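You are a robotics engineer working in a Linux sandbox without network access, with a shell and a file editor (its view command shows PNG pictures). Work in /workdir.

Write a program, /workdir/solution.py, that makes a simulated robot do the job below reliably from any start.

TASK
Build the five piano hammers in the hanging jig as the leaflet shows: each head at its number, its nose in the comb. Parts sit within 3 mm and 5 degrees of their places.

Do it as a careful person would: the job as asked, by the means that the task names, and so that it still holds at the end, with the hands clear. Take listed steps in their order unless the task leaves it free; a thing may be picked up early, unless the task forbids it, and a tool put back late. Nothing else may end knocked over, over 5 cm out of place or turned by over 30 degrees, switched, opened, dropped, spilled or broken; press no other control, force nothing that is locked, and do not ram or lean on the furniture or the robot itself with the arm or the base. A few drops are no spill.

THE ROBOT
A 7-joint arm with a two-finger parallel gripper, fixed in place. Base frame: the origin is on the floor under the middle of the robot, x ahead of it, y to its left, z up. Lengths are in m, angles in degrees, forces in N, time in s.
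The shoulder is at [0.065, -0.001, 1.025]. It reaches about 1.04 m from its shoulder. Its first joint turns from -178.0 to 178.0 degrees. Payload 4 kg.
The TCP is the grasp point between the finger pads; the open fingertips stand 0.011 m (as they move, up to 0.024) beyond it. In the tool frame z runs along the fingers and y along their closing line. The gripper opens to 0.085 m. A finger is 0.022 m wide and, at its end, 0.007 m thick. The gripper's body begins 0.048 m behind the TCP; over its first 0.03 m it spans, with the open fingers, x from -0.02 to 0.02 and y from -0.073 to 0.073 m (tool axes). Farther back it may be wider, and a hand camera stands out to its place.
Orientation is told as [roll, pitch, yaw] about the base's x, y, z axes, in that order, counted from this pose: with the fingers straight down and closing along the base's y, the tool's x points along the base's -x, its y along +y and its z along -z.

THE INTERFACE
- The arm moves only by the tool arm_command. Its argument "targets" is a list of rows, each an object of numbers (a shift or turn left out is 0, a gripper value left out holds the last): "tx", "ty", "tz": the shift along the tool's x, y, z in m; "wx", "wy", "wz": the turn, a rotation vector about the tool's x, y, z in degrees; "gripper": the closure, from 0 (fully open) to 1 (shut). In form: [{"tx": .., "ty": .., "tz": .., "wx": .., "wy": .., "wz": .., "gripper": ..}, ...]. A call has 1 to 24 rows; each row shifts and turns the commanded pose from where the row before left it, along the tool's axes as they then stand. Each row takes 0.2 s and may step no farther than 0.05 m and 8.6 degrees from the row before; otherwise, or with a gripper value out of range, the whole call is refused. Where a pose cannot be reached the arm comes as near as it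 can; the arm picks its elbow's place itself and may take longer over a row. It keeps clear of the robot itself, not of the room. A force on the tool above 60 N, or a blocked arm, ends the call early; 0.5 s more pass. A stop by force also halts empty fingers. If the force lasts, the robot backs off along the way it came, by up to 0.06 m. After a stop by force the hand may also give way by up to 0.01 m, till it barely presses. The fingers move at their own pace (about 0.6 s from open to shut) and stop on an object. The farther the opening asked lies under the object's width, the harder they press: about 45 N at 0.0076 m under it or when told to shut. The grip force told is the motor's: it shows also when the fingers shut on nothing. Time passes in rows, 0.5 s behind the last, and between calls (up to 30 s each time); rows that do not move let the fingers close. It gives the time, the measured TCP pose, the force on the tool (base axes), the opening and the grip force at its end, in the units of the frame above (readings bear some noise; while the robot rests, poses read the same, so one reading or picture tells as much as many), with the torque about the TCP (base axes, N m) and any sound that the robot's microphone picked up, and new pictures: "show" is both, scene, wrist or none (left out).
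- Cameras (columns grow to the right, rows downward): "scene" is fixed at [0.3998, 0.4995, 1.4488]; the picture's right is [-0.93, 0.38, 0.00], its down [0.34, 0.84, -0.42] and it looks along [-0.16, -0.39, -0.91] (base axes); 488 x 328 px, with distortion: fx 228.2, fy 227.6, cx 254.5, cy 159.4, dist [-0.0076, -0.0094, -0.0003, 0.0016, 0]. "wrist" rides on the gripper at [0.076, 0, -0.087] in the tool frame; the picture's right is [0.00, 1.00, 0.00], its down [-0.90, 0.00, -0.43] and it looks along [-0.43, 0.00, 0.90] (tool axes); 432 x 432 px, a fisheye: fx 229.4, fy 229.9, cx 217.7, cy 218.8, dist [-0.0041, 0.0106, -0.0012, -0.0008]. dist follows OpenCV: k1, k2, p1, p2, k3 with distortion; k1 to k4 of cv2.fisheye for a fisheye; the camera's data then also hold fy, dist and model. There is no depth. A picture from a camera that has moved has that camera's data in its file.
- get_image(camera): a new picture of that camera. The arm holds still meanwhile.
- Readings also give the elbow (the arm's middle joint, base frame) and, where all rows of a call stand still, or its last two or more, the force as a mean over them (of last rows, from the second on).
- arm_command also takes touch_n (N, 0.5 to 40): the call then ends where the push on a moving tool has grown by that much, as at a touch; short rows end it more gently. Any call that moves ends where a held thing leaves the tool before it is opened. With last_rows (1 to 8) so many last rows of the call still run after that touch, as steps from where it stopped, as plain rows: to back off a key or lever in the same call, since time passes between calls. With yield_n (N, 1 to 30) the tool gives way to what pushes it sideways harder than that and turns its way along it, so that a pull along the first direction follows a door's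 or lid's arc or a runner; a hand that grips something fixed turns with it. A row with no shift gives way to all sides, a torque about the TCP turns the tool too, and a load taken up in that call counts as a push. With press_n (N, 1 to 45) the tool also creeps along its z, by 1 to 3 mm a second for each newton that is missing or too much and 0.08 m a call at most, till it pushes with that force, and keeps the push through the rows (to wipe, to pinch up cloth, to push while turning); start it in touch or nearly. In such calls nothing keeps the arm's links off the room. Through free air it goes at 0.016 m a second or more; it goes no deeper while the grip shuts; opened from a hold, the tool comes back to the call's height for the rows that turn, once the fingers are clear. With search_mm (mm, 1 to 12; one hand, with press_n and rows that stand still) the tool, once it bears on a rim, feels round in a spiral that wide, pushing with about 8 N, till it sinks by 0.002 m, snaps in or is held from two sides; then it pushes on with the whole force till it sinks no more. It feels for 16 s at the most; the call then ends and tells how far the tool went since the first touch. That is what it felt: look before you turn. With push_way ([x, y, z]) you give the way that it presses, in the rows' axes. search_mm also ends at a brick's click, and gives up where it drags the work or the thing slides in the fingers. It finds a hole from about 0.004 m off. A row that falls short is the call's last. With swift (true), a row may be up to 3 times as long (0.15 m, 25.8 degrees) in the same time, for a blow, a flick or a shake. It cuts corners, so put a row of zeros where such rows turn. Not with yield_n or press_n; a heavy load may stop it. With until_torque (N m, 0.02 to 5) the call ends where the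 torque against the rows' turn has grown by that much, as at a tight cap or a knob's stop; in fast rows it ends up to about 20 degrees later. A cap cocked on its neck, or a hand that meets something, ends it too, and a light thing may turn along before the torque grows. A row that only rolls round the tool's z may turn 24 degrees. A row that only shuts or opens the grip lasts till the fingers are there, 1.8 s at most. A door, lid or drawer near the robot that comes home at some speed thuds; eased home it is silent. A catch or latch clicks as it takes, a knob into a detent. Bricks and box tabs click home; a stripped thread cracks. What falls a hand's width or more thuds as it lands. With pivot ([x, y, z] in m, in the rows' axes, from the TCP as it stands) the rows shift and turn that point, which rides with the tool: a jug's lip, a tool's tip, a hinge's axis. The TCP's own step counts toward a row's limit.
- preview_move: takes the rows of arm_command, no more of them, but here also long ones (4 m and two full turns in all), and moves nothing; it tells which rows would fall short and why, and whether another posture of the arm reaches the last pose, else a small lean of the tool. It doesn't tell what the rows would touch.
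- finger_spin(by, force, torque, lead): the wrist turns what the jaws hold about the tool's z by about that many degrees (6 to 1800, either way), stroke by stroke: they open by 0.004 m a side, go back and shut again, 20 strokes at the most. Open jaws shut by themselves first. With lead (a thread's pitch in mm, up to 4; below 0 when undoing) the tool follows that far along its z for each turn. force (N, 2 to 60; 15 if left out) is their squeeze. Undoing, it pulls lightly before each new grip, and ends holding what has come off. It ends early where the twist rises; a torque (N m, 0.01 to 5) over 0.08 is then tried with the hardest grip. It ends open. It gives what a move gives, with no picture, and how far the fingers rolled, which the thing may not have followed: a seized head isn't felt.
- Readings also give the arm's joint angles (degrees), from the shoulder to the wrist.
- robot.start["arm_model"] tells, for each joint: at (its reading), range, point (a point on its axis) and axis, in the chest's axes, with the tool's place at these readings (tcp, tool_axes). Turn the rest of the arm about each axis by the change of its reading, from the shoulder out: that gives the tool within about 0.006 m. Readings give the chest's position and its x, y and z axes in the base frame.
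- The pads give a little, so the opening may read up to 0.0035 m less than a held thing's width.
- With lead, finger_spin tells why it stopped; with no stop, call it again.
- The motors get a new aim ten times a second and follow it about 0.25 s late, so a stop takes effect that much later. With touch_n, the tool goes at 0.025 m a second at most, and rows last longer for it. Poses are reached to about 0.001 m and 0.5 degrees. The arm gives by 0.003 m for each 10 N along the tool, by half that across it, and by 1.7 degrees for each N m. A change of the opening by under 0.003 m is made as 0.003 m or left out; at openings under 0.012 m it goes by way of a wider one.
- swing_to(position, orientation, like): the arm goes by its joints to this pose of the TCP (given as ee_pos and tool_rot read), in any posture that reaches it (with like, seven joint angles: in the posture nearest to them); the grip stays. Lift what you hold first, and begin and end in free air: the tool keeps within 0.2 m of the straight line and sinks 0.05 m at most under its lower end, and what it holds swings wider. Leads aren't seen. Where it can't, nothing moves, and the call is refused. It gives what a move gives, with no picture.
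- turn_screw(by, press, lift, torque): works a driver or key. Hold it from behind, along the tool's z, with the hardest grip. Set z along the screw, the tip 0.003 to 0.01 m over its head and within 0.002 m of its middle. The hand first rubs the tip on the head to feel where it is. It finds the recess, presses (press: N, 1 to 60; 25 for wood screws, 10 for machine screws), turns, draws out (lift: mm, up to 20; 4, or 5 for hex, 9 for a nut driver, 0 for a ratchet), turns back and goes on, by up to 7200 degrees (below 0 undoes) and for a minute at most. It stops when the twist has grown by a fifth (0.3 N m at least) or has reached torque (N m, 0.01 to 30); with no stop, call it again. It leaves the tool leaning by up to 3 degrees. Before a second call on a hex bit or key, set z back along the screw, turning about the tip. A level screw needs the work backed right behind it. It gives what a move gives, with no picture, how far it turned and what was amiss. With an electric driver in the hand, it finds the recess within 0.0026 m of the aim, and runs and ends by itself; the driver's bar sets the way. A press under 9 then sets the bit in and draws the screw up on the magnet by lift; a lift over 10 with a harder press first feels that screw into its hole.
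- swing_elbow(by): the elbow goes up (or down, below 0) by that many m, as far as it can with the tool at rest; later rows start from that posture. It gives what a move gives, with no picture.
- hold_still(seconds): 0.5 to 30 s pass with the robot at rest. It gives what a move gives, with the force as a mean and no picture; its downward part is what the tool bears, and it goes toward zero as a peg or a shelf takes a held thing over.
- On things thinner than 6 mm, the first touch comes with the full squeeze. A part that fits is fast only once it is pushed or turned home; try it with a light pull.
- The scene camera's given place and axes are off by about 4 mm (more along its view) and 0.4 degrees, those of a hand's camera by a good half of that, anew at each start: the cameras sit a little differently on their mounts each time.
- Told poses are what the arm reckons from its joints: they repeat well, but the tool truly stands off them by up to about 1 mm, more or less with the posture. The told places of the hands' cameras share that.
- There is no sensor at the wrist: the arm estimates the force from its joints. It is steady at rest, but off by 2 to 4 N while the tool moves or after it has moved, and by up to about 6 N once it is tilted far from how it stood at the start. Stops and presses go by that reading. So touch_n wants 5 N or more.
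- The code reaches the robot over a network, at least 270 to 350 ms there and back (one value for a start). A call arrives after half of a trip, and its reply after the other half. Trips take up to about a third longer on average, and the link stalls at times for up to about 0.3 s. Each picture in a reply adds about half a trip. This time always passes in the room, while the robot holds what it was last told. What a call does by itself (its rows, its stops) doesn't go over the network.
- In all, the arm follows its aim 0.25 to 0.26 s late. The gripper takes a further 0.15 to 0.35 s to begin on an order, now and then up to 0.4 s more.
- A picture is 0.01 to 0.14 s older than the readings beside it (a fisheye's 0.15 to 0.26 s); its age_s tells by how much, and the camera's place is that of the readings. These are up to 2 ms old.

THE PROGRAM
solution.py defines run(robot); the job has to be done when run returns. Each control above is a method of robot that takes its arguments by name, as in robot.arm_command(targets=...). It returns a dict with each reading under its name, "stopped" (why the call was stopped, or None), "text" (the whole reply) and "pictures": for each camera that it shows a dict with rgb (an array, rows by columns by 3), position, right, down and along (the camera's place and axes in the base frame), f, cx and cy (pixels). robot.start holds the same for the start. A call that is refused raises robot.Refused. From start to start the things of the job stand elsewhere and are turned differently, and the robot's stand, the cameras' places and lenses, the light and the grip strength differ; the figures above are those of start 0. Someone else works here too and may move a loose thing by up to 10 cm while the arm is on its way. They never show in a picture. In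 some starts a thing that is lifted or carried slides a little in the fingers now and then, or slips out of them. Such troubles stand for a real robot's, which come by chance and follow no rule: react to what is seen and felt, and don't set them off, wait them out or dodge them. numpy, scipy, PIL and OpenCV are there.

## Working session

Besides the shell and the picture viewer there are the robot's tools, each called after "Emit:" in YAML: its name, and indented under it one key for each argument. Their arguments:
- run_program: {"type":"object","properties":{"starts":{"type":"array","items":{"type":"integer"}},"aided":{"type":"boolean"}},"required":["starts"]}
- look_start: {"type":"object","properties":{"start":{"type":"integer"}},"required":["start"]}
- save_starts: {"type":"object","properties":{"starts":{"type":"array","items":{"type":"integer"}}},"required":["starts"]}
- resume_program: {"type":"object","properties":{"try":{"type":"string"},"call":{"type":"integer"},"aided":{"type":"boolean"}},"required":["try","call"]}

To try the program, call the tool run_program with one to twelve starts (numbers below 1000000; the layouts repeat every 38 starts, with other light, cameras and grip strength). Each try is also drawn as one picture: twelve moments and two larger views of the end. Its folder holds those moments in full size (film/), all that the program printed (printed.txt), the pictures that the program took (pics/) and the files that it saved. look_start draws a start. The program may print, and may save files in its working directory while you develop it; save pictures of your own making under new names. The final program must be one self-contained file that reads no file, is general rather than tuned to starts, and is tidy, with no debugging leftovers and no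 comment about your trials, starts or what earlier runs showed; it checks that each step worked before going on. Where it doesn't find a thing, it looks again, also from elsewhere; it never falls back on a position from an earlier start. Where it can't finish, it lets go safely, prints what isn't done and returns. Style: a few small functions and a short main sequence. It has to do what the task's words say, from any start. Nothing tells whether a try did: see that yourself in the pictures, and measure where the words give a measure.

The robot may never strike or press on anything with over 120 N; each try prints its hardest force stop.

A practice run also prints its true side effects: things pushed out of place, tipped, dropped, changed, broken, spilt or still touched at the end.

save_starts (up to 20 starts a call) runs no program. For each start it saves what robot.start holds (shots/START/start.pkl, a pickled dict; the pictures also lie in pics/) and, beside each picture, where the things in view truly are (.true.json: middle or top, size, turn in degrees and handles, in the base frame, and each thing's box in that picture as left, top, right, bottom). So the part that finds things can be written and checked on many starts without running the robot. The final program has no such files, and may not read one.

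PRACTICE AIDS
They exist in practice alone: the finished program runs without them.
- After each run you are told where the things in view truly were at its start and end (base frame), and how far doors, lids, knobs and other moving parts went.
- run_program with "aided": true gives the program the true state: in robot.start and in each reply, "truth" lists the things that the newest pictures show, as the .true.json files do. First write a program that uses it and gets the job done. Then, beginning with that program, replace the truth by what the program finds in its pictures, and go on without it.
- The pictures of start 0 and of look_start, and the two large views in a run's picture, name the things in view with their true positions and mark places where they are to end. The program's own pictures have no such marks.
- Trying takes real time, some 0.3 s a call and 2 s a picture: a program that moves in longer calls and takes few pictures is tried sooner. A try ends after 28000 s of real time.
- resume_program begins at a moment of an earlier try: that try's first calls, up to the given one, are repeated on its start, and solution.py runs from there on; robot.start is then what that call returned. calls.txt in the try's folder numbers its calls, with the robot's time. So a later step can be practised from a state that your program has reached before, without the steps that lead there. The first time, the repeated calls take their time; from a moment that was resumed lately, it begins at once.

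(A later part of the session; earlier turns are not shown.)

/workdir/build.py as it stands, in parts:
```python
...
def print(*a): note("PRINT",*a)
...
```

```bash
cd /workdir && cat src/p6_bench.py src/p7_job.py
```

```text
# ---------------------------------------------------------------- knowing the bench

WORK_AREA = np.array([(-240, -360), (310, 360)])
# Where the TCP goes to look the bench over, in the jig's frame: place, pitch and yaw.
SURVEY = [(0, 0, 380, 0, 0), (-80, -170, 260, -10, 20), (-90, -200, 240, 0, -90), (130, -150, 290, 0, -90),
          (0, 40, 215, 0, -90), (-130, 100, 220, 0, -90), (-80, 170, 260, -10, -20), (-90, 200, 240, 0, 90),
          (130, 150, 290, 0, 90), (0, -40, 215, 0, 90), (-130, -100, 220, 0, 90)]
LOOKING_HEIGHT = 55


def on_board(board, shape, sights):
    """The head, if it hangs on one of the board's pegs."""
    heads = [Thing(shape, board.pose @ pose(-20.3, y, 39.5, pitch=3)) for y in range(-88, 89, 44)]
    heads = [fit_edges(head, sights, (1, 1, 1, 2, 2, 4)) for head in heads
             if colour_support(head, sights) > -0.2 and head_colour(head, sights) == shape.marks[0]]
    return [head for head in heads if borne_out(head, sights)][:1]


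def in_block(block, sights):
    """The shanks that stand in the block."""
    shanks = [fit_edges(Thing(SHANK, block.pose @ pose(0, y, 6)), sights, (1, 1, 0.3, 1, 1, 0.01)) for y in range(-80, 81, 40)]
    return [shank for shank in shanks if borne_out(shank, sights)]


class Bench:
    """What is known of the bench, and the moves that depend on it."""

    def __init__(self, arm):
        self.arm, self.jig = arm, None
        self.loose, self.seated = [], {}
        self.column = arm.linkage.base + [(*point, z) for point in oval((0, 0), 55, 55) for z in range(700, 1100, 20)]
        self.clutter = self.column
        self.descent = None  # the reach along which the hand has come down

    def things(self, but=None):
        return [thing for thing in (self.jig, *self.seated.values(), *self.loose) if thing and thing is not but]

    def space(self, but=None):
        return Space(self.arm.linkage, self.things(but), self.clutter)

    def spots(self, heights, step=5, rim=0):
        """Points over the work area."""
        x, y = (np.arange(low - rim, high + rim, step) for low, high in WORK_AREA.T)
        return placed(self.jig.pose, lattice(x, y, heights))

    def sight(self, view, but=None):
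        load = self.arm.load
        return Sight(view, self.things(but) + ([load.at(view.hand.pose @ load.pose)] if load and load is not but else []))

    def rise(self):
        """Go back up the way the hand came down."""
        reach, arm = self.descent, self.arm
        if reach:
            if arm.pose[2, 3] < reach.tool[2, 3] + STRAIGHT_LIFT - 3:
                arm.move(shifted(arm.pose, (reach.tool[2, 3] + STRAIGHT_LIFT - arm.pose[2, 3]) * UP), step=10)
            arm.move(reach.above(reach.hover))
        self.descent = None

    def travel(self, goal):
        """Take the hand and its load up and across at the lowest safe height, to the goal or over it."""
        self.rise()
        arm, space = self.arm, self.space()
        for level in range(190, 520, 25):
            ends = np.array([shifted(T, max(TABLE_HEIGHT + level - T[2, 3], 0) * UP) for T in (arm.pose, goal)])
            first, _ = arm.linkage.solve(ends[:1], arm.angles[None])
            last, strain = arm.linkage.postures(ends[1:], arm.angles)
            legs = int(abs((last - first) / (1, 1, 1.5, 1, 1.5, 1, 2.2)).max()) + 1
            angles = np.linspace(first[0], last[0], 16 * legs + 1)
            tools = arm.linkage.forward(angles)[0]
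            if strain < 20 and space.is_free(tools, arm.opening, arm.load, 18):
                break
        else:
            raise Setback("there is no free way for the arm")
        if ends[0, 2, 3] > arm.pose[2, 3] + 2:
            arm.move(ends[0])
        for k in range(16, len(tools), 16):
            arm.swing(tools[k], angles[k])

    def look_from(self, goal):
        self.travel(goal)
        return self.arm.look(goal)

    def come_over(self, reach):
        """Go to where a reach begins, see that nothing below has moved, and come down to looking height."""
        view = self.look_from(reach.above(reach.hover))
        self.check_unmoved(view)
        self.descent = reach
        self.arm.move(reach.above(LOOKING_HEIGHT))
        return view

    def views_around(self, tool):
        """Pictures from both sides of the tool pose, where there is room, and then from the pose itself."""
        views, space = [], self.space()
        for side in (-1, 1, 0):
            way = shifted(tool, np.outer([10, 20, 30], side * unit(tool[:3, 1] * (1, 1, 0))))
            if side == 0 or space.is_free(way, self.arm.opening, self.arm.load, 6):
                views.append(self.arm.look(way[-1]))
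        return views

    def find_jig(self):
        """Look down from high up all round the front of the robot until the jig shows."""
        arm, sights = self.arm, []
        arm.move(shifted(arm.pose, max(TABLE_HEIGHT + 410 - arm.pose[2, 3], 0) * UP))
        spots = arm.linkage.base + lattice(*[np.arange(-800, 800, 8)] * 2, [TABLE_HEIGHT + 28])
        spots = spots[abs(norm(spots[:, :2] - arm.linkage.base[:2], axis=1) - 500) < 250]
        for bearing in sorted(range(-130, 71, 40), key=lambda bearing: abs(bearing - np.degrees(arm.angles[0]))):
            goal = pose(*arm.linkage.base, yaw=bearing) @ pose(400, 0, TABLE_HEIGHT + 410, yaw=-30) @ FINGERS_DOWN
            sights.append(Sight(self.look_from(goal), []))
            self.jig = find_fixture(JIG, sights[-2:], spots)
            if self.jig:
                unknown = lattice(range(-300, 500, 20), range(-500, 500, 20), [165])
                unknown[unknown[:, 0] > 200, 2] = 265
                self.clutter = np.vstack([self.column, placed(self.jig.pose, unknown)])
                return
        raise Setback("the jig is not to be seen")

    def calibrate(self, views):
        """Fit the jig's place and the way the camera sits on the hand to all the views together."""
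        sights = [self.sight(view, self.jig) for view in views]
        self.jig = fit_edges(self.jig, sights, (10, 10, 0.01, 0.01, 0.01, 5, 2, 2, 4, 0.3, 0.3, 0.3), (8, 6, 5, 4, 3, 2, 1.5, 1.5))
        self.arm.mount = inv(views[0].told) @ views[0].pose
        note("jig", self.jig.pose[:3, 3].round(1), "%.1f" % heading(self.jig.pose), "mount", difference(np.eye(4), self.arm.mount).round(2), "support %.2f" % edge_support(self.jig, sights))  #DEV

    def survey(self):
        """Look the bench over, from further places if need be, until every part is accounted for."""
        views = []
        self.rise()
        self.arm.grip(FULL_OPENING)
        for spread in (0, 50, 70):
            for x, y, z, pitch, yaw in SURVEY:
                x, y, turn = rng.uniform(-spread, spread, 3) + (x, y, yaw)
                goal = self.jig.pose @ pose(x, y, z, 0, pitch, turn) @ FINGERS_DOWN
                while not self.space().is_free([goal], FULL_OPENING, None, 18) or self.arm.linkage.postures(goal[None])[1] > 10 and goal[2, 3] < 1150:
                    goal = shifted(goal, 15 * UP)
                views.append(self.look_from(goal))
            if np.allclose(self.arm.mount, np.eye(4)):
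                self.calibrate(views)
            if self.recognise(views):
                return

    def recognise(self, views):
        """Find all loose things and the clutter anew; tells whether no part is missing."""
        self.loose = []
        sights = [self.sight(view) for view in views]

        def enter(*things):
            for thing in filter(None, things):
                self.loose.append(thing)
                for sight in sights:
                    sight.paint(thing)

        def missing(shape):
            return (1 if shape in HEADS else 5) - sum(thing.shape is shape for thing in self.things())

        behind = placed(self.jig.pose, lattice(range(180, 400, 10), range(-200, 200, 10), [60]))
        enter(find_fixture(LEAFLET, sights, behind))
        if block := find_fixture(BLOCK, sights, self.spots([28])):
            enter(block)
            enter(*in_block(block, sights))
        if board := find_fixture(BOARD, sights, self.spots([14])):
            board = max(board, board.at(board.pose @ pose(yaw=180)), key=lambda board: edge_support(board, sights))
            note("  board %.2f flipped %.2f" % (edge_support(board, sights), edge_support(board.at(board.pose @ pose(yaw=180)), sights)))  #DEV
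            enter(board)
            for shape in filter(missing, HEADS):
                enter(*on_board(board, shape, sights))
        for shape in (*HEADS, BUTT, SHANK):
            enter(*find_parts(shape, sights, self.spots([4, 12, 22, 34]), missing(shape)))
        self.mark_clutter(sights)
        for thing in self.loose: note("  found", thing.shape.name, placed(inv(self.jig.pose), thing.middle[None])[0].round(), "tilt %.0f" % tilt(thing.pose))  #DEV
        return not any(missing(shape) > 0 for shape in PARTS)

    def mark_clutter(self, sights):
        """Keep off wherever no view shows the bare table; farther off outside the work area."""
        spots = self.spots([0], 8, 70)
        seen = np.array([sight.sees(spots) for sight in sights])
        bare = np.array([sight.view.colours[TABLE][sight.view.index(sight.view.project(spots))] > -2 for sight in sights])
        spots = spots[seen.any(0) & ~(seen & bare).any(0)]
        spots = spots[np.min([thing.gap(spots + 5 * UP) for thing in self.things()], 0) > 7]
        outside = spots[abs(placed(inv(self.jig.pose), spots)[:, 1]) > WORK_AREA[1, 1] + 40]
        self.clutter = np.vstack([self.column, spots + 5 * UP, spots + 16 * UP, outside + 50 * UP, outside + 90 * UP])

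    def check_unmoved(self, view):
        """Make sure that the loose things under the hand are where they were."""
        sight = self.sight(view)
        for thing in self.loose:
            if thing.shape is not LEAFLET and norm((thing.middle - view.hand.pose[:3, 3])[:2]) < 170:
                if len(sight.outline(thing)[0]) > 25: note("   unmoved?", thing.shape.name, len(sight.outline(thing)[0]), "%.2f %.2f" % (edge_support(fit_edges(thing, [sight], FLAT / 4, (2, 1.5)), [sight]), colour_support(thing, [self.sight(view, thing)])))  #DEV
                if len(sight.outline(thing)[0]) > 25 and edge_support(fit_edges(thing, [sight], FLAT / 4, (2, 1.5)), [sight]) < 0.25:
                    raise Setback(f"the {thing.shape.name} has moved")


# ---------------------------------------------------------------- the job

@dataclass(eq=False)
class Seat:
    """A part's place in the jig's frame, how deep it goes in there, and the seat of the part that takes it."""
    name: str
    shape: Shape
    pose: np.ndarray
    depth: float
    under: "Seat" = None


BUTT_SEATS = [Seat(f"butt {number}", BUTT, pose(0, y, 16), 12) for number, y in zip(NUMBERS, POCKETS)]
SHANK_SEATS = [Seat(f"shank {number}", SHANK, seat.pose @ pose(z=22), 14, seat) for number, seat in zip(NUMBERS, BUTT_SEATS)]
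HEAD_SEATS = [Seat(head.name, head, seat.pose @ pose(z=112), 10, seat) for head, seat in zip(HEADS, SHANK_SEATS)]
SEATS = BUTT_SEATS + SHANK_SEATS + HEAD_SEATS


def inspect(bench, part, reach):
    """Come down close over a part and measure it there."""
    if bench.arm.opening != reach.opening:
        bench.rise()
        bench.arm.grip(reach.opening)
    views = [bench.come_over(reach), *bench.views_around(reach.above(LOOKING_HEIGHT))]
    sights = [bench.sight(view, part) for view in views]
    fit = fit_edges(reach.part, sights, FLAT if stands_upright(reach.part) else FREE / 2, (5, 3, 2, 1.5, 1.5))
    note("  inspect", difference(reach.part.pose, fit.pose).round(1), "low %.1f" % lowest(part.shape, fit.pose))  #DEV
    if not borne_out(fit, sights):
        raise Setback(f"the {part.shape.name} is not where it was")
    height = lowest(part.shape, fit.pose)
    part.pose = shifted(fit.pose, -height * UP) if height < 1.5 else fit.pose


def pick(bench, part, contact, planned):
    """Take a part as planned and lift it clear."""
    arm = bench.arm
    inspect(bench, part, planned)
    tool = part.pose @ planned.grasp
    tool = shifted(tool, max(0, 1 - lowest(hand_shape(round(contact.width)), tool)) * UP)
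    reach = bench.space(part).reach(part, inv(part.pose) @ tool, contact.width)
    if not reach:
        raise Setback(f"there is no room to take the {part.shape.name}")
    if reach.opening != planned.opening:
        arm.grip(reach.opening)
    bench.descent = reach
    for height in (STRAIGHT_LIFT, 4, 0):
        arm.move(reach.above(height), step=10, touch_n=10)
    held = inv(arm.pose) @ part.pose
    note("  at", difference(arm.pose, tool).round(1))  #DEV
    arm.grip(0)
    note("  gripped", arm.reading["grip_width"], "force", arm.reading["wrist_force"])  #DEV
    if not -3.5 < arm.opening - contact.width < 2.5:
        arm.grip(reach.opening)
        raise Setback(f"the fingers missed the {part.shape.name}")
    bench.loose.remove(part)
    arm.load = part.at(centred(held, contact))
    bench.rise()


def centred(held, contact):
    """A part's pose in the tool frame once the pads have squared it up."""
    T = held @ contact.pose
    square = Rotation.align_vectors([(0, np.sign(T[1, 1]), 0)], [T[:3, 1]])[0].as_matrix()
    return frame(T[:3, 3] * (1, 0, 1), square @ T[:3, :3]) @ inv(contact.pose)


def measure_load(bench, view):
    """Find how the part sits in the fingers now; it may have slid."""
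    load, tool = bench.arm.load, view.hand.pose
    sights, guess = [bench.sight(view, load)], load.at(tool @ load.pose)
    kept = fit_edges(guess, sights, (0.7, 0.5, 0.7, 0.3, 1, 0.3))
    spread = np.array([4, 0, 4, 0, 8, 0])
    slid = fit_colours(load.shape, tool @ twist(rng.normal(size=(300, 6)) * spread) @ load.pose, sights, spread / 2, axes=tool[:3, :3])
    slid = fit_edges(slid, sights, (2, 0.5, 2, 0.3, 4, 0.3), (4, 3, 2, 1.5, 1.5))
    best = slid if edge_support(slid, sights) > edge_support(kept, sights) + 0.1 else kept
    note("  load", difference(guess.pose, kept.pose).round(1), "%.2f" % edge_support(kept, sights), "SLID" if best is slid else "alt", difference(guess.pose, slid.pose).round(1), "%.2f" % edge_support(slid, sights))  #DEV
    load.pose = inv(tool) @ best.pose


def take_aim(bench, seat, views):
    """The pose at which the held part would be home, by what the views show of the thing that takes it."""
    sights = [bench.sight(view) for view in views]
    jig = fit_edges(bench.jig, sights, (1, 1, 0.3, 0.01, 0.01, 0.3), (2, 1.5, 1.5))
    home = jig.pose @ seat.pose
    note("  jig", difference(bench.jig.pose, jig.pose).round(2), "%.2f" % edge_support(jig, sights))  #DEV
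    if not seat.under:
        return home
    under = bench.seated[seat.under]
    leeway = (0.7, 0.7, 0.2, 0.5, 0.5, 2) if under.shape is BUTT else (0.5, 0.5, 0.2, 1.5, 1.5, 0.01)
    under.pose = fit_edges(under, sights, leeway, (4, 3, 2, 1.5, 1.5)).pose
    mouth = under.pose @ inv(seat.under.pose) @ seat.pose
    off = difference(home, mouth)
    note("  under", difference(jig.pose @ seat.under.pose, under.pose).round(2), "mouth", off[:3].round(2), "%.2f" % edge_support(under, sights))  #DEV
    return home @ pose(*off[:2], yaw=-off[1] if seat.shape in HEADS else 0)


def press(arm, travel, give=3):
    """Push down in short steps until the tool stays behind, then take the load off; tells how far it went."""
    top, pushed, behind = arm.pose[2, 3], 0, 0
    while behind < give and pushed < travel + 4 + give:
        step = 3 if behind > 1 or not 8 < pushed < travel - 3 else travel - pushed
        arm.nudge(-step * UP)
        pushed += step
        behind = pushed - (top - arm.pose[2, 3])
        note("   press", pushed, "behind %.1f" % behind, arm.pose[:2, 3].round(1), arm.reading["wrist_force"], arm.reading.get("sound", ""))  #DEV
    sunk = top - arm.pose[2, 3]
    arm.nudge(max(behind - 0.5, 0) * UP)
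    return sunk


def insert(bench, seat, reach):
    """Put the held part into its seat, aiming anew after each miss."""
    arm, spin = bench.arm, inv(bench.jig.pose @ seat.pose) @ reach.part.pose
    bench.travel(reach.above(reach.hover))
    arm.move(reach.above(reach.hover)) if reach.way[:2].any() else None
    bench.descent = reach
    for attempt in range(6):
        arm.move(reach.above(LOOKING_HEIGHT), step=25)
        views = bench.views_around(reach.above(LOOKING_HEIGHT))
        measure_load(bench, views[-1])
        home = take_aim(bench, seat, views) @ spin
        views.append(arm.look(shifted(home, (seat.depth + 8) * UP) @ inv(arm.load.pose), step=15, touch_n=10))
        measure_load(bench, views[-1])
        home = shifted(take_aim(bench, seat, views) @ spin, rng.normal(size=3) * (1, 1, 0) * 0.3 * attempt)
        tool = home @ inv(arm.load.pose)
        arm.move(shifted(tool, (seat.depth + 3) * UP))
        note("  at", difference(arm.pose, shifted(tool, (seat.depth + 3) * UP)).round(1))  #DEV
        way = arm.pose[2, 3] - tool[2, 3]
        short = way - press(arm, way)
        note("  short %.1f" % short)  #DEV
        if short < 3.5:
            return
        arm.move(shifted(arm.pose, (seat.depth + 10 - short) * UP), step=10)
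    raise Setback(f"the {seat.name} would not go in")


def release(bench, reach):
    """Let go, back off and take pictures of the part."""
    arm = bench.arm
    arm.grip(reach.opening)
    reach.tool = arm.pose
    arm.move(reach.above(STRAIGHT_LIFT if reach.way[:2].any() else LOOKING_HEIGHT), step=15)
    return [bench.sight(view) for view in bench.views_around(reach.above(LOOKING_HEIGHT))]


def confirm(bench, seat, sights):
    """See that the part stayed in its seat."""
    home = bench.jig.pose @ seat.pose
    guess = Thing(seat.shape, home @ pose(2, pitch=3) if seat.shape in HEADS else home)
    part = fit_edges(guess, sights, (1.5, 1.5, 1, 1.5, 2, 0.01 if seat.shape is SHANK else 2), (5, 3, 2, 1.5, 1.5))
    note("  seated", difference(home, part.pose).round(1), "%.2f" % edge_support(part, sights))  #DEV
    if edge_support(part, sights) < 0.45:
        raise Setback(f"the {seat.name} did not stay in its place")
    bench.seated[seat] = part


def set_down(bench, reach):
    """Lower the held part onto the table, let go and see how it came to rest."""
    arm = bench.arm
    bench.come_over(reach)
    for height in (STRAIGHT_LIFT, 8):
        arm.move(shifted(reach.part.pose, height * UP) @ inv(arm.load.pose), step=10, touch_n=8)
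    arm.line(shifted(reach.part.pose, 0.3 * UP) @ inv(arm.load.pose), step=4, touch_n=6)
    spots = reach.part.middle * (1, 1, 0) + lattice(range(-60, 61, 4), range(-60, 61, 4), TABLE_HEIGHT + np.array([4, 12, 22]))
    found = find_parts(reach.part.shape, release(bench, reach), spots, 1)
    if not found:
        raise Setback(f"the {reach.part.shape.name} did not stay where it was put")
    bench.loose += found


def set_aside(bench, part, limit=30):
    """Move a part to a free spot, upright if that can be done; tells whether there was a way."""
    space = bench.space(part)
    places, costs = space.free_places(bench.spots([0], 15, -70), part.middle)
    plans = (space.transfer(part, CONTACTS[part.shape], places @ rest, costs, limit) for rest in resting_poses(part.shape))
    plan = next(filter(None, plans), None)
    if plan:
        contact, taking, placing = plan
        note("set aside", part.shape.name, "w", contact.width, "cost %.1f %.1f" % (taking.cost, placing.cost), "lean %.0f %.0f" % (180 - tilt(taking.tool), 180 - tilt(placing.tool)), "to", placed(inv(bench.jig.pose), placing.part.middle[None])[0].round(), "tilt %.0f" % tilt(placing.part.pose))  #DEV
        pick(bench, part, contact, taking)
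        set_down(bench, placing)
    return bool(plan)


def fit(bench, part, seat, limit):
    """Take a part straight to its seat; tells whether there was a way."""
    goals = alike(Thing(seat.shape, bench.jig.pose @ seat.pose))
    plan = bench.space(part).transfer(part, CONTACTS[part.shape][:1], goals, np.zeros(len(goals)), limit)
    if plan:
        contact, taking, placing = plan
        note("fit", seat.name, "t", bench.arm.reading["t"], "cost %.1f %.1f" % (taking.cost, placing.cost), "lean %.0f %.0f" % (180 - tilt(taking.tool), 180 - tilt(placing.tool)))  #DEV
        pick(bench, part, contact, taking)
        insert(bench, seat, placing)
        confirm(bench, seat, release(bench, placing))
    return bool(plan)


def crowds_jig(bench, part):
    """Whether a loose part lies on the jig or close beside it."""
    x, y, z = placed(inv(bench.jig.pose), placed(part.pose, part.shape.cloud)).T
    return z.max() < 70 and np.hypot(x, np.maximum(abs(y) - POCKETS[0], 0)).min() < 85


def advance(bench, seat):
    """One step toward filling a seat: clear the jig, or fit the part, or lay it out so that it can be fitted."""
    loose = sorted((part for part in bench.loose if part.shape in PARTS), key=lambda part: norm(part.middle - bench.jig.middle))
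    parts = [part for part in loose if part.shape is seat.shape]
    if not parts:
        raise Setback(f"no part for {seat.name} is to be seen")
    neighbours = sorted(loose, key=lambda part: norm(part.middle - parts[0].middle))[:3]
    if not (any(set_aside(bench, part) for part in loose if part not in parts and crowds_jig(bench, part))
            or any(fit(bench, part, seat, 7) for part in parts)
            or any(fit(bench, part, seat, 30) if part.shape is SHANK else set_aside(bench, part, 7) for part in parts)
            or any(fit(bench, part, seat, 30) for part in parts)
            or any(set_aside(bench, part) for part in neighbours)):
        raise Setback(f"the part for {seat.name} cannot be reached")


def empty_hand(bench):
    """Go up, and put down on a free spot what is still in the fingers."""
    bench.rise()
    arm, load = bench.arm, bench.arm.load
    if load:
        space = bench.space()
        places, costs = space.free_places(bench.spots([0], 15, -70), arm.pose[:3, 3])
        reaches = (space.placing(load.shape, places @ rest, costs, inv(load.pose), arm.opening)
                   for rest in resting_poses(load.shape) if lean_cost(rest @ inv(load.pose)) < np.inf)
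        set_down(bench, next(filter(None, reaches)))


def fill(bench, seat):
    """Work at a seat until it is filled, looking the bench over again after each setback."""
    in_doubt = False
    for _ in range(12):
        try:
            if in_doubt:
                empty_hand(bench)
                bench.survey()
                in_doubt = False
            advance(bench, seat)
        except Setback as setback:
            print(f"{seat.name}: {setback}; looking again")
            in_doubt = True
        if seat in bench.seated:
            return
    raise Setback(f"gave up on {seat.name}")


def run(robot):
    bench = Bench(Arm(robot))
    try:
        bench.find_jig()
        bench.survey()
        for seat in SEATS:
            fill(bench, seat)
    except Setback as setback:
        print(f"Stopped: {setback}. Not done: {', '.join(seat.name for seat in SEATS if seat not in bench.seated)}.")
    empty_hand(bench)
```

```bash
cd /workdir && export OMP_NUM_THREADS=1 OPENBLAS_NUM_THREADS=1 && python build.py && (python -m pyflakes solution.py 2>&1 | head); cat ed.py rep.py dev.py t_plan.py; ls runs; cat > lint.py <<'E'
import ast,builtins,sys,symtable
src=open(sys.argv[1] if sys.argv[1:] else 'solution.py').read()
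t=symtable.symtable(src,'s','exec')
glob={s.get_name() for s in t.get_symbols() if s.is_assigned() or s.is_imported() or s.is_namespace()}
used=set()
def walk(t):
    for s in t.get_symbols():
        if s.is_referenced() and (s.is_global() or t.get_type()=='module'):
            used.add(s.get_name())
            if s.get_name() not in glob and not hasattr(builtins,s.get_name()): print('undefined',s.get_name(),'in',t.get_name())
        if t.get_type()=='function' and s.is_local() and not s.is_referenced() and s.get_name() not in('_','.0','self') and not any(c.lookup(s.get_name()) for c in t.get_children() if s.get_name() in c.get_identifiers()): print('unused local',s.get_name(),'in',t.get_name())
    for c in t.get_children(): walk(c)
walk(t)
print('unused globals',sorted(glob-used))
print('longest',max(map(len,src.splitlines())),'lines',src.count('\n'))
E
python lint.py
```

```text
python3.13: No module named pyflakes
def sub(f,a,b,n=1):
    s=open('/workdir/src/'+f).read();assert a in s,(f,a);open('/workdir/src/'+f,'w').write(s.replace(a,b) if n==0 else s.replace(a,b,n))
def span(f,a,b,new):
    s=open('/workdir/src/'+f).read();i=s.index(a);j=s.index(b,i) if b else len(s);open('/workdir/src/'+f,'w').write(s[:i]+new+s[j:])
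from dev import *
def calls(run):
    out=[]
    with open('/workdir/runs/%s/calls.pkl'%run,'rb') as f:
        while True:
            try: out.append(pickle.load(f))
            except Exception: return out
def mount_of(run):
    import re
    l=[l for l in open('/workdir/runs/%s/out.txt'%run) if ' mount ' in l][0];n=[float(x) for x in re.findall(r'-?\d+\.?\d*',l)]
    return pose(*n[1:4],yaw=n[4]),twist(n[5:11])
def views(run,a=0,b=10**9):
    J,m=mount_of(run);out=[]
    for k,(n,kw,r) in enumerate(calls(run)):
        if a<=k<=b and k and isinstance(r,dict) and r['pictures'].get('wrist'):
            p=r['pictures']['wrist'];v=View(p,m,Thing(hand_shape(min(85,round(r['grip_width']*1000))),toolpose(r)));v.rgb=p['rgb'];v.k=k;v.rd=r;out.append(v)
    return out
import pickle,glob,sys,time,os
_src=''.join(open(f).read() for f in sorted(glob.glob('/workdir/src/p*.py')))+'\nLOG=[]\ndef note(*a): LOG.append(" ".join(map(str,a)))\n'
if not os.path.exists('/workdir/_built.py') or open('/workdir/_built.py').read()!=_src: open('/workdir/_built.py','w').write(_src)
from _built import *
np.set_printoptions(precision=2,suppress=True,linewidth=170)
FLIP=pose(pitch=180)
def toolpose(rd): return pose(*np.multiply(rd['ee_pos'],1000),*rd['tool_rot'])@FLIP
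def load(run,mount=np.eye(4)):
    out=[]
    for tag,r,rd in pickle.load(open('/workdir/runs/'+run+'/log.pkl','rb')):
        p=r['pictures']['wrist'];v=View(p,mount,Thing(hand_shape(min(85,round(rd['grip_width']*1000))),toolpose(rd)));v.tag=tag;v.truth=r.get('truth');v.rgb=p['rgb'];v.rd=rd;out.append(v)
    return out
def save(f,im): cv2.imwrite('/workdir/v/'+f,np.ascontiguousarray(im[...,::-1]))
def sheet(ims,f,cols):
    ims=list(ims)
    while len(ims)%cols: ims.append(ims[0]*0)
    save(f,np.vstack([np.hstack(ims[i:i+cols]) for i in range(0,len(ims),cols)]))
def vis_edges(v,t):
    E=t.shape.edges;c=(inv(t.pose)@v.pose)[:3,3];d=E[:,0]-c;f1=(E[:,2]*d).sum(1)<0;f2=(E[:,3]*d).sum(1)<0
    ok=(f1!=f2)|(f1&((E[:,2]*E[:,3]).sum(1)<.8));P=E[:,0]+.1*(E[:,2]+E[:,3])
    ok&=t.shape.entry(c,unit(P-c))>norm(P-c,axis=1)-.05
    return E[ok]
def draw(v,things,P=None,h=216,s=1,txt='',col=(255,0,255)):
    c=np.array([216,216]) if P is None else np.clip(v.project(np.array([P],float))[0],0,431).round().astype(int)
    im=cv2.copyMakeBorder(v.rgb,220,220,220,220,0)[c[1]+220-h:c[1]+220+h,c[0]+220-h:c[0]+220+h]
    im=cv2.resize(im,None,fx=s,fy=s,interpolation=cv2.INTER_CUBIC)
    for t in things:
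        E=vis_edges(v,t)
        if len(E):
            for q in (v.project(placed(t.pose,E[:,0]))-c+h+.5)*s-.5:
                if abs(q).max()<5000: cv2.circle(im,tuple(q.round().astype(int).tolist()),0 if s<3 else 1,col,-1)
    im=im[::-1,::-1].copy();cv2.putText(im,txt,(3,14),0,.45,(255,255,0),1);return im
from cal import *
from multiprocessing import Pool
def one(run):
    m,th=pickle.load(open('/workdir/prep.pkl','rb'))[run];Th=[Thing(SH[n],T) for n,T in th];j=Th[0]
    st=pickle.load(open('shots/%s/start.pkl'%run.split('start')[1],'rb'));L=Linkage(st)
    spots=placed(j.pose,lattice(np.arange(-160,251,20),np.arange(-300,301,20),[0]))
    out=[run]
    for p in Th:
        if p.shape not in PARTS: continue
        t0=time.time();sp=Space(L,[t for t in Th if t is not p],np.zeros((0,3)))
        y=POCKETS[HEADS.index(p.shape)] if p.shape in HEADS else 0
        seat=Thing(p.shape,j.pose@pose(0,y,16 if p.shape is BUTT else 38 if p.shape is SHANK else 150))
        g=alike(seat);r=sp.transfer(p,CONTACTS[p.shape][:1],g,np.zeros(len(g)));kind='direct'
        if not r:
            F,c=sp.free_places(spots,p.middle)
            for k,rest in enumerate(resting_poses(p.shape)):
                r=sp.transfer(p,CONTACTS[p.shape],F@rest,c);kind='rest%d'%k
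                if r: break
        if r:
            c,a,b=r;out.append('  %-8s %s w%.0f cost %.1f/%.1f lean %.0f/%.0f open %d/%d way %s/%s %.1fs'%(p.shape.name,kind,c.width,a.cost,b.cost,180-tilt(a.tool),180-tilt(b.tool),a.opening,b.opening,a.way[:2].round(1),b.way[:2].round(1),time.time()-t0))
        else: out.append('  %s NONE %s %.1fs'%(p.shape.name,(inv(j.pose)@p.pose)[:3,3].round(),time.time()-t0))
    print('\n'.join(out),flush=True)
if __name__=='__main__': Pool(2).map(one,sys.argv[1:] or RUNS,1)
002_start1
004_start0
005_start0
006_start0
007_start29
008_start0
009_start9
010_start11
010_start14
010_start15
010_start2
010_start20
010_start21
010_start24
010_start27
010_start30
010_start34
010_start35
010_start5
012_start1
unused local points in gap
unused local origin in entry
unused local rays in entry
unused local tooth in jig_shape
unused local sights in head_colour
unused local shape in poll
unused local spots in poll
unused local level in alike
unused local ends in alike
unused local tips in pad_spot
unused local board in on_board
unused local shape in on_board
unused local sights in on_board
unused local block in in_block
unused local sights in in_block
unused local but in things
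unused local level in travel
unused globals ['BLUE', 'GREEN', 'Seat', 'YELLOW', 'head_shape', 'product']
longest 300 lines 1400
```

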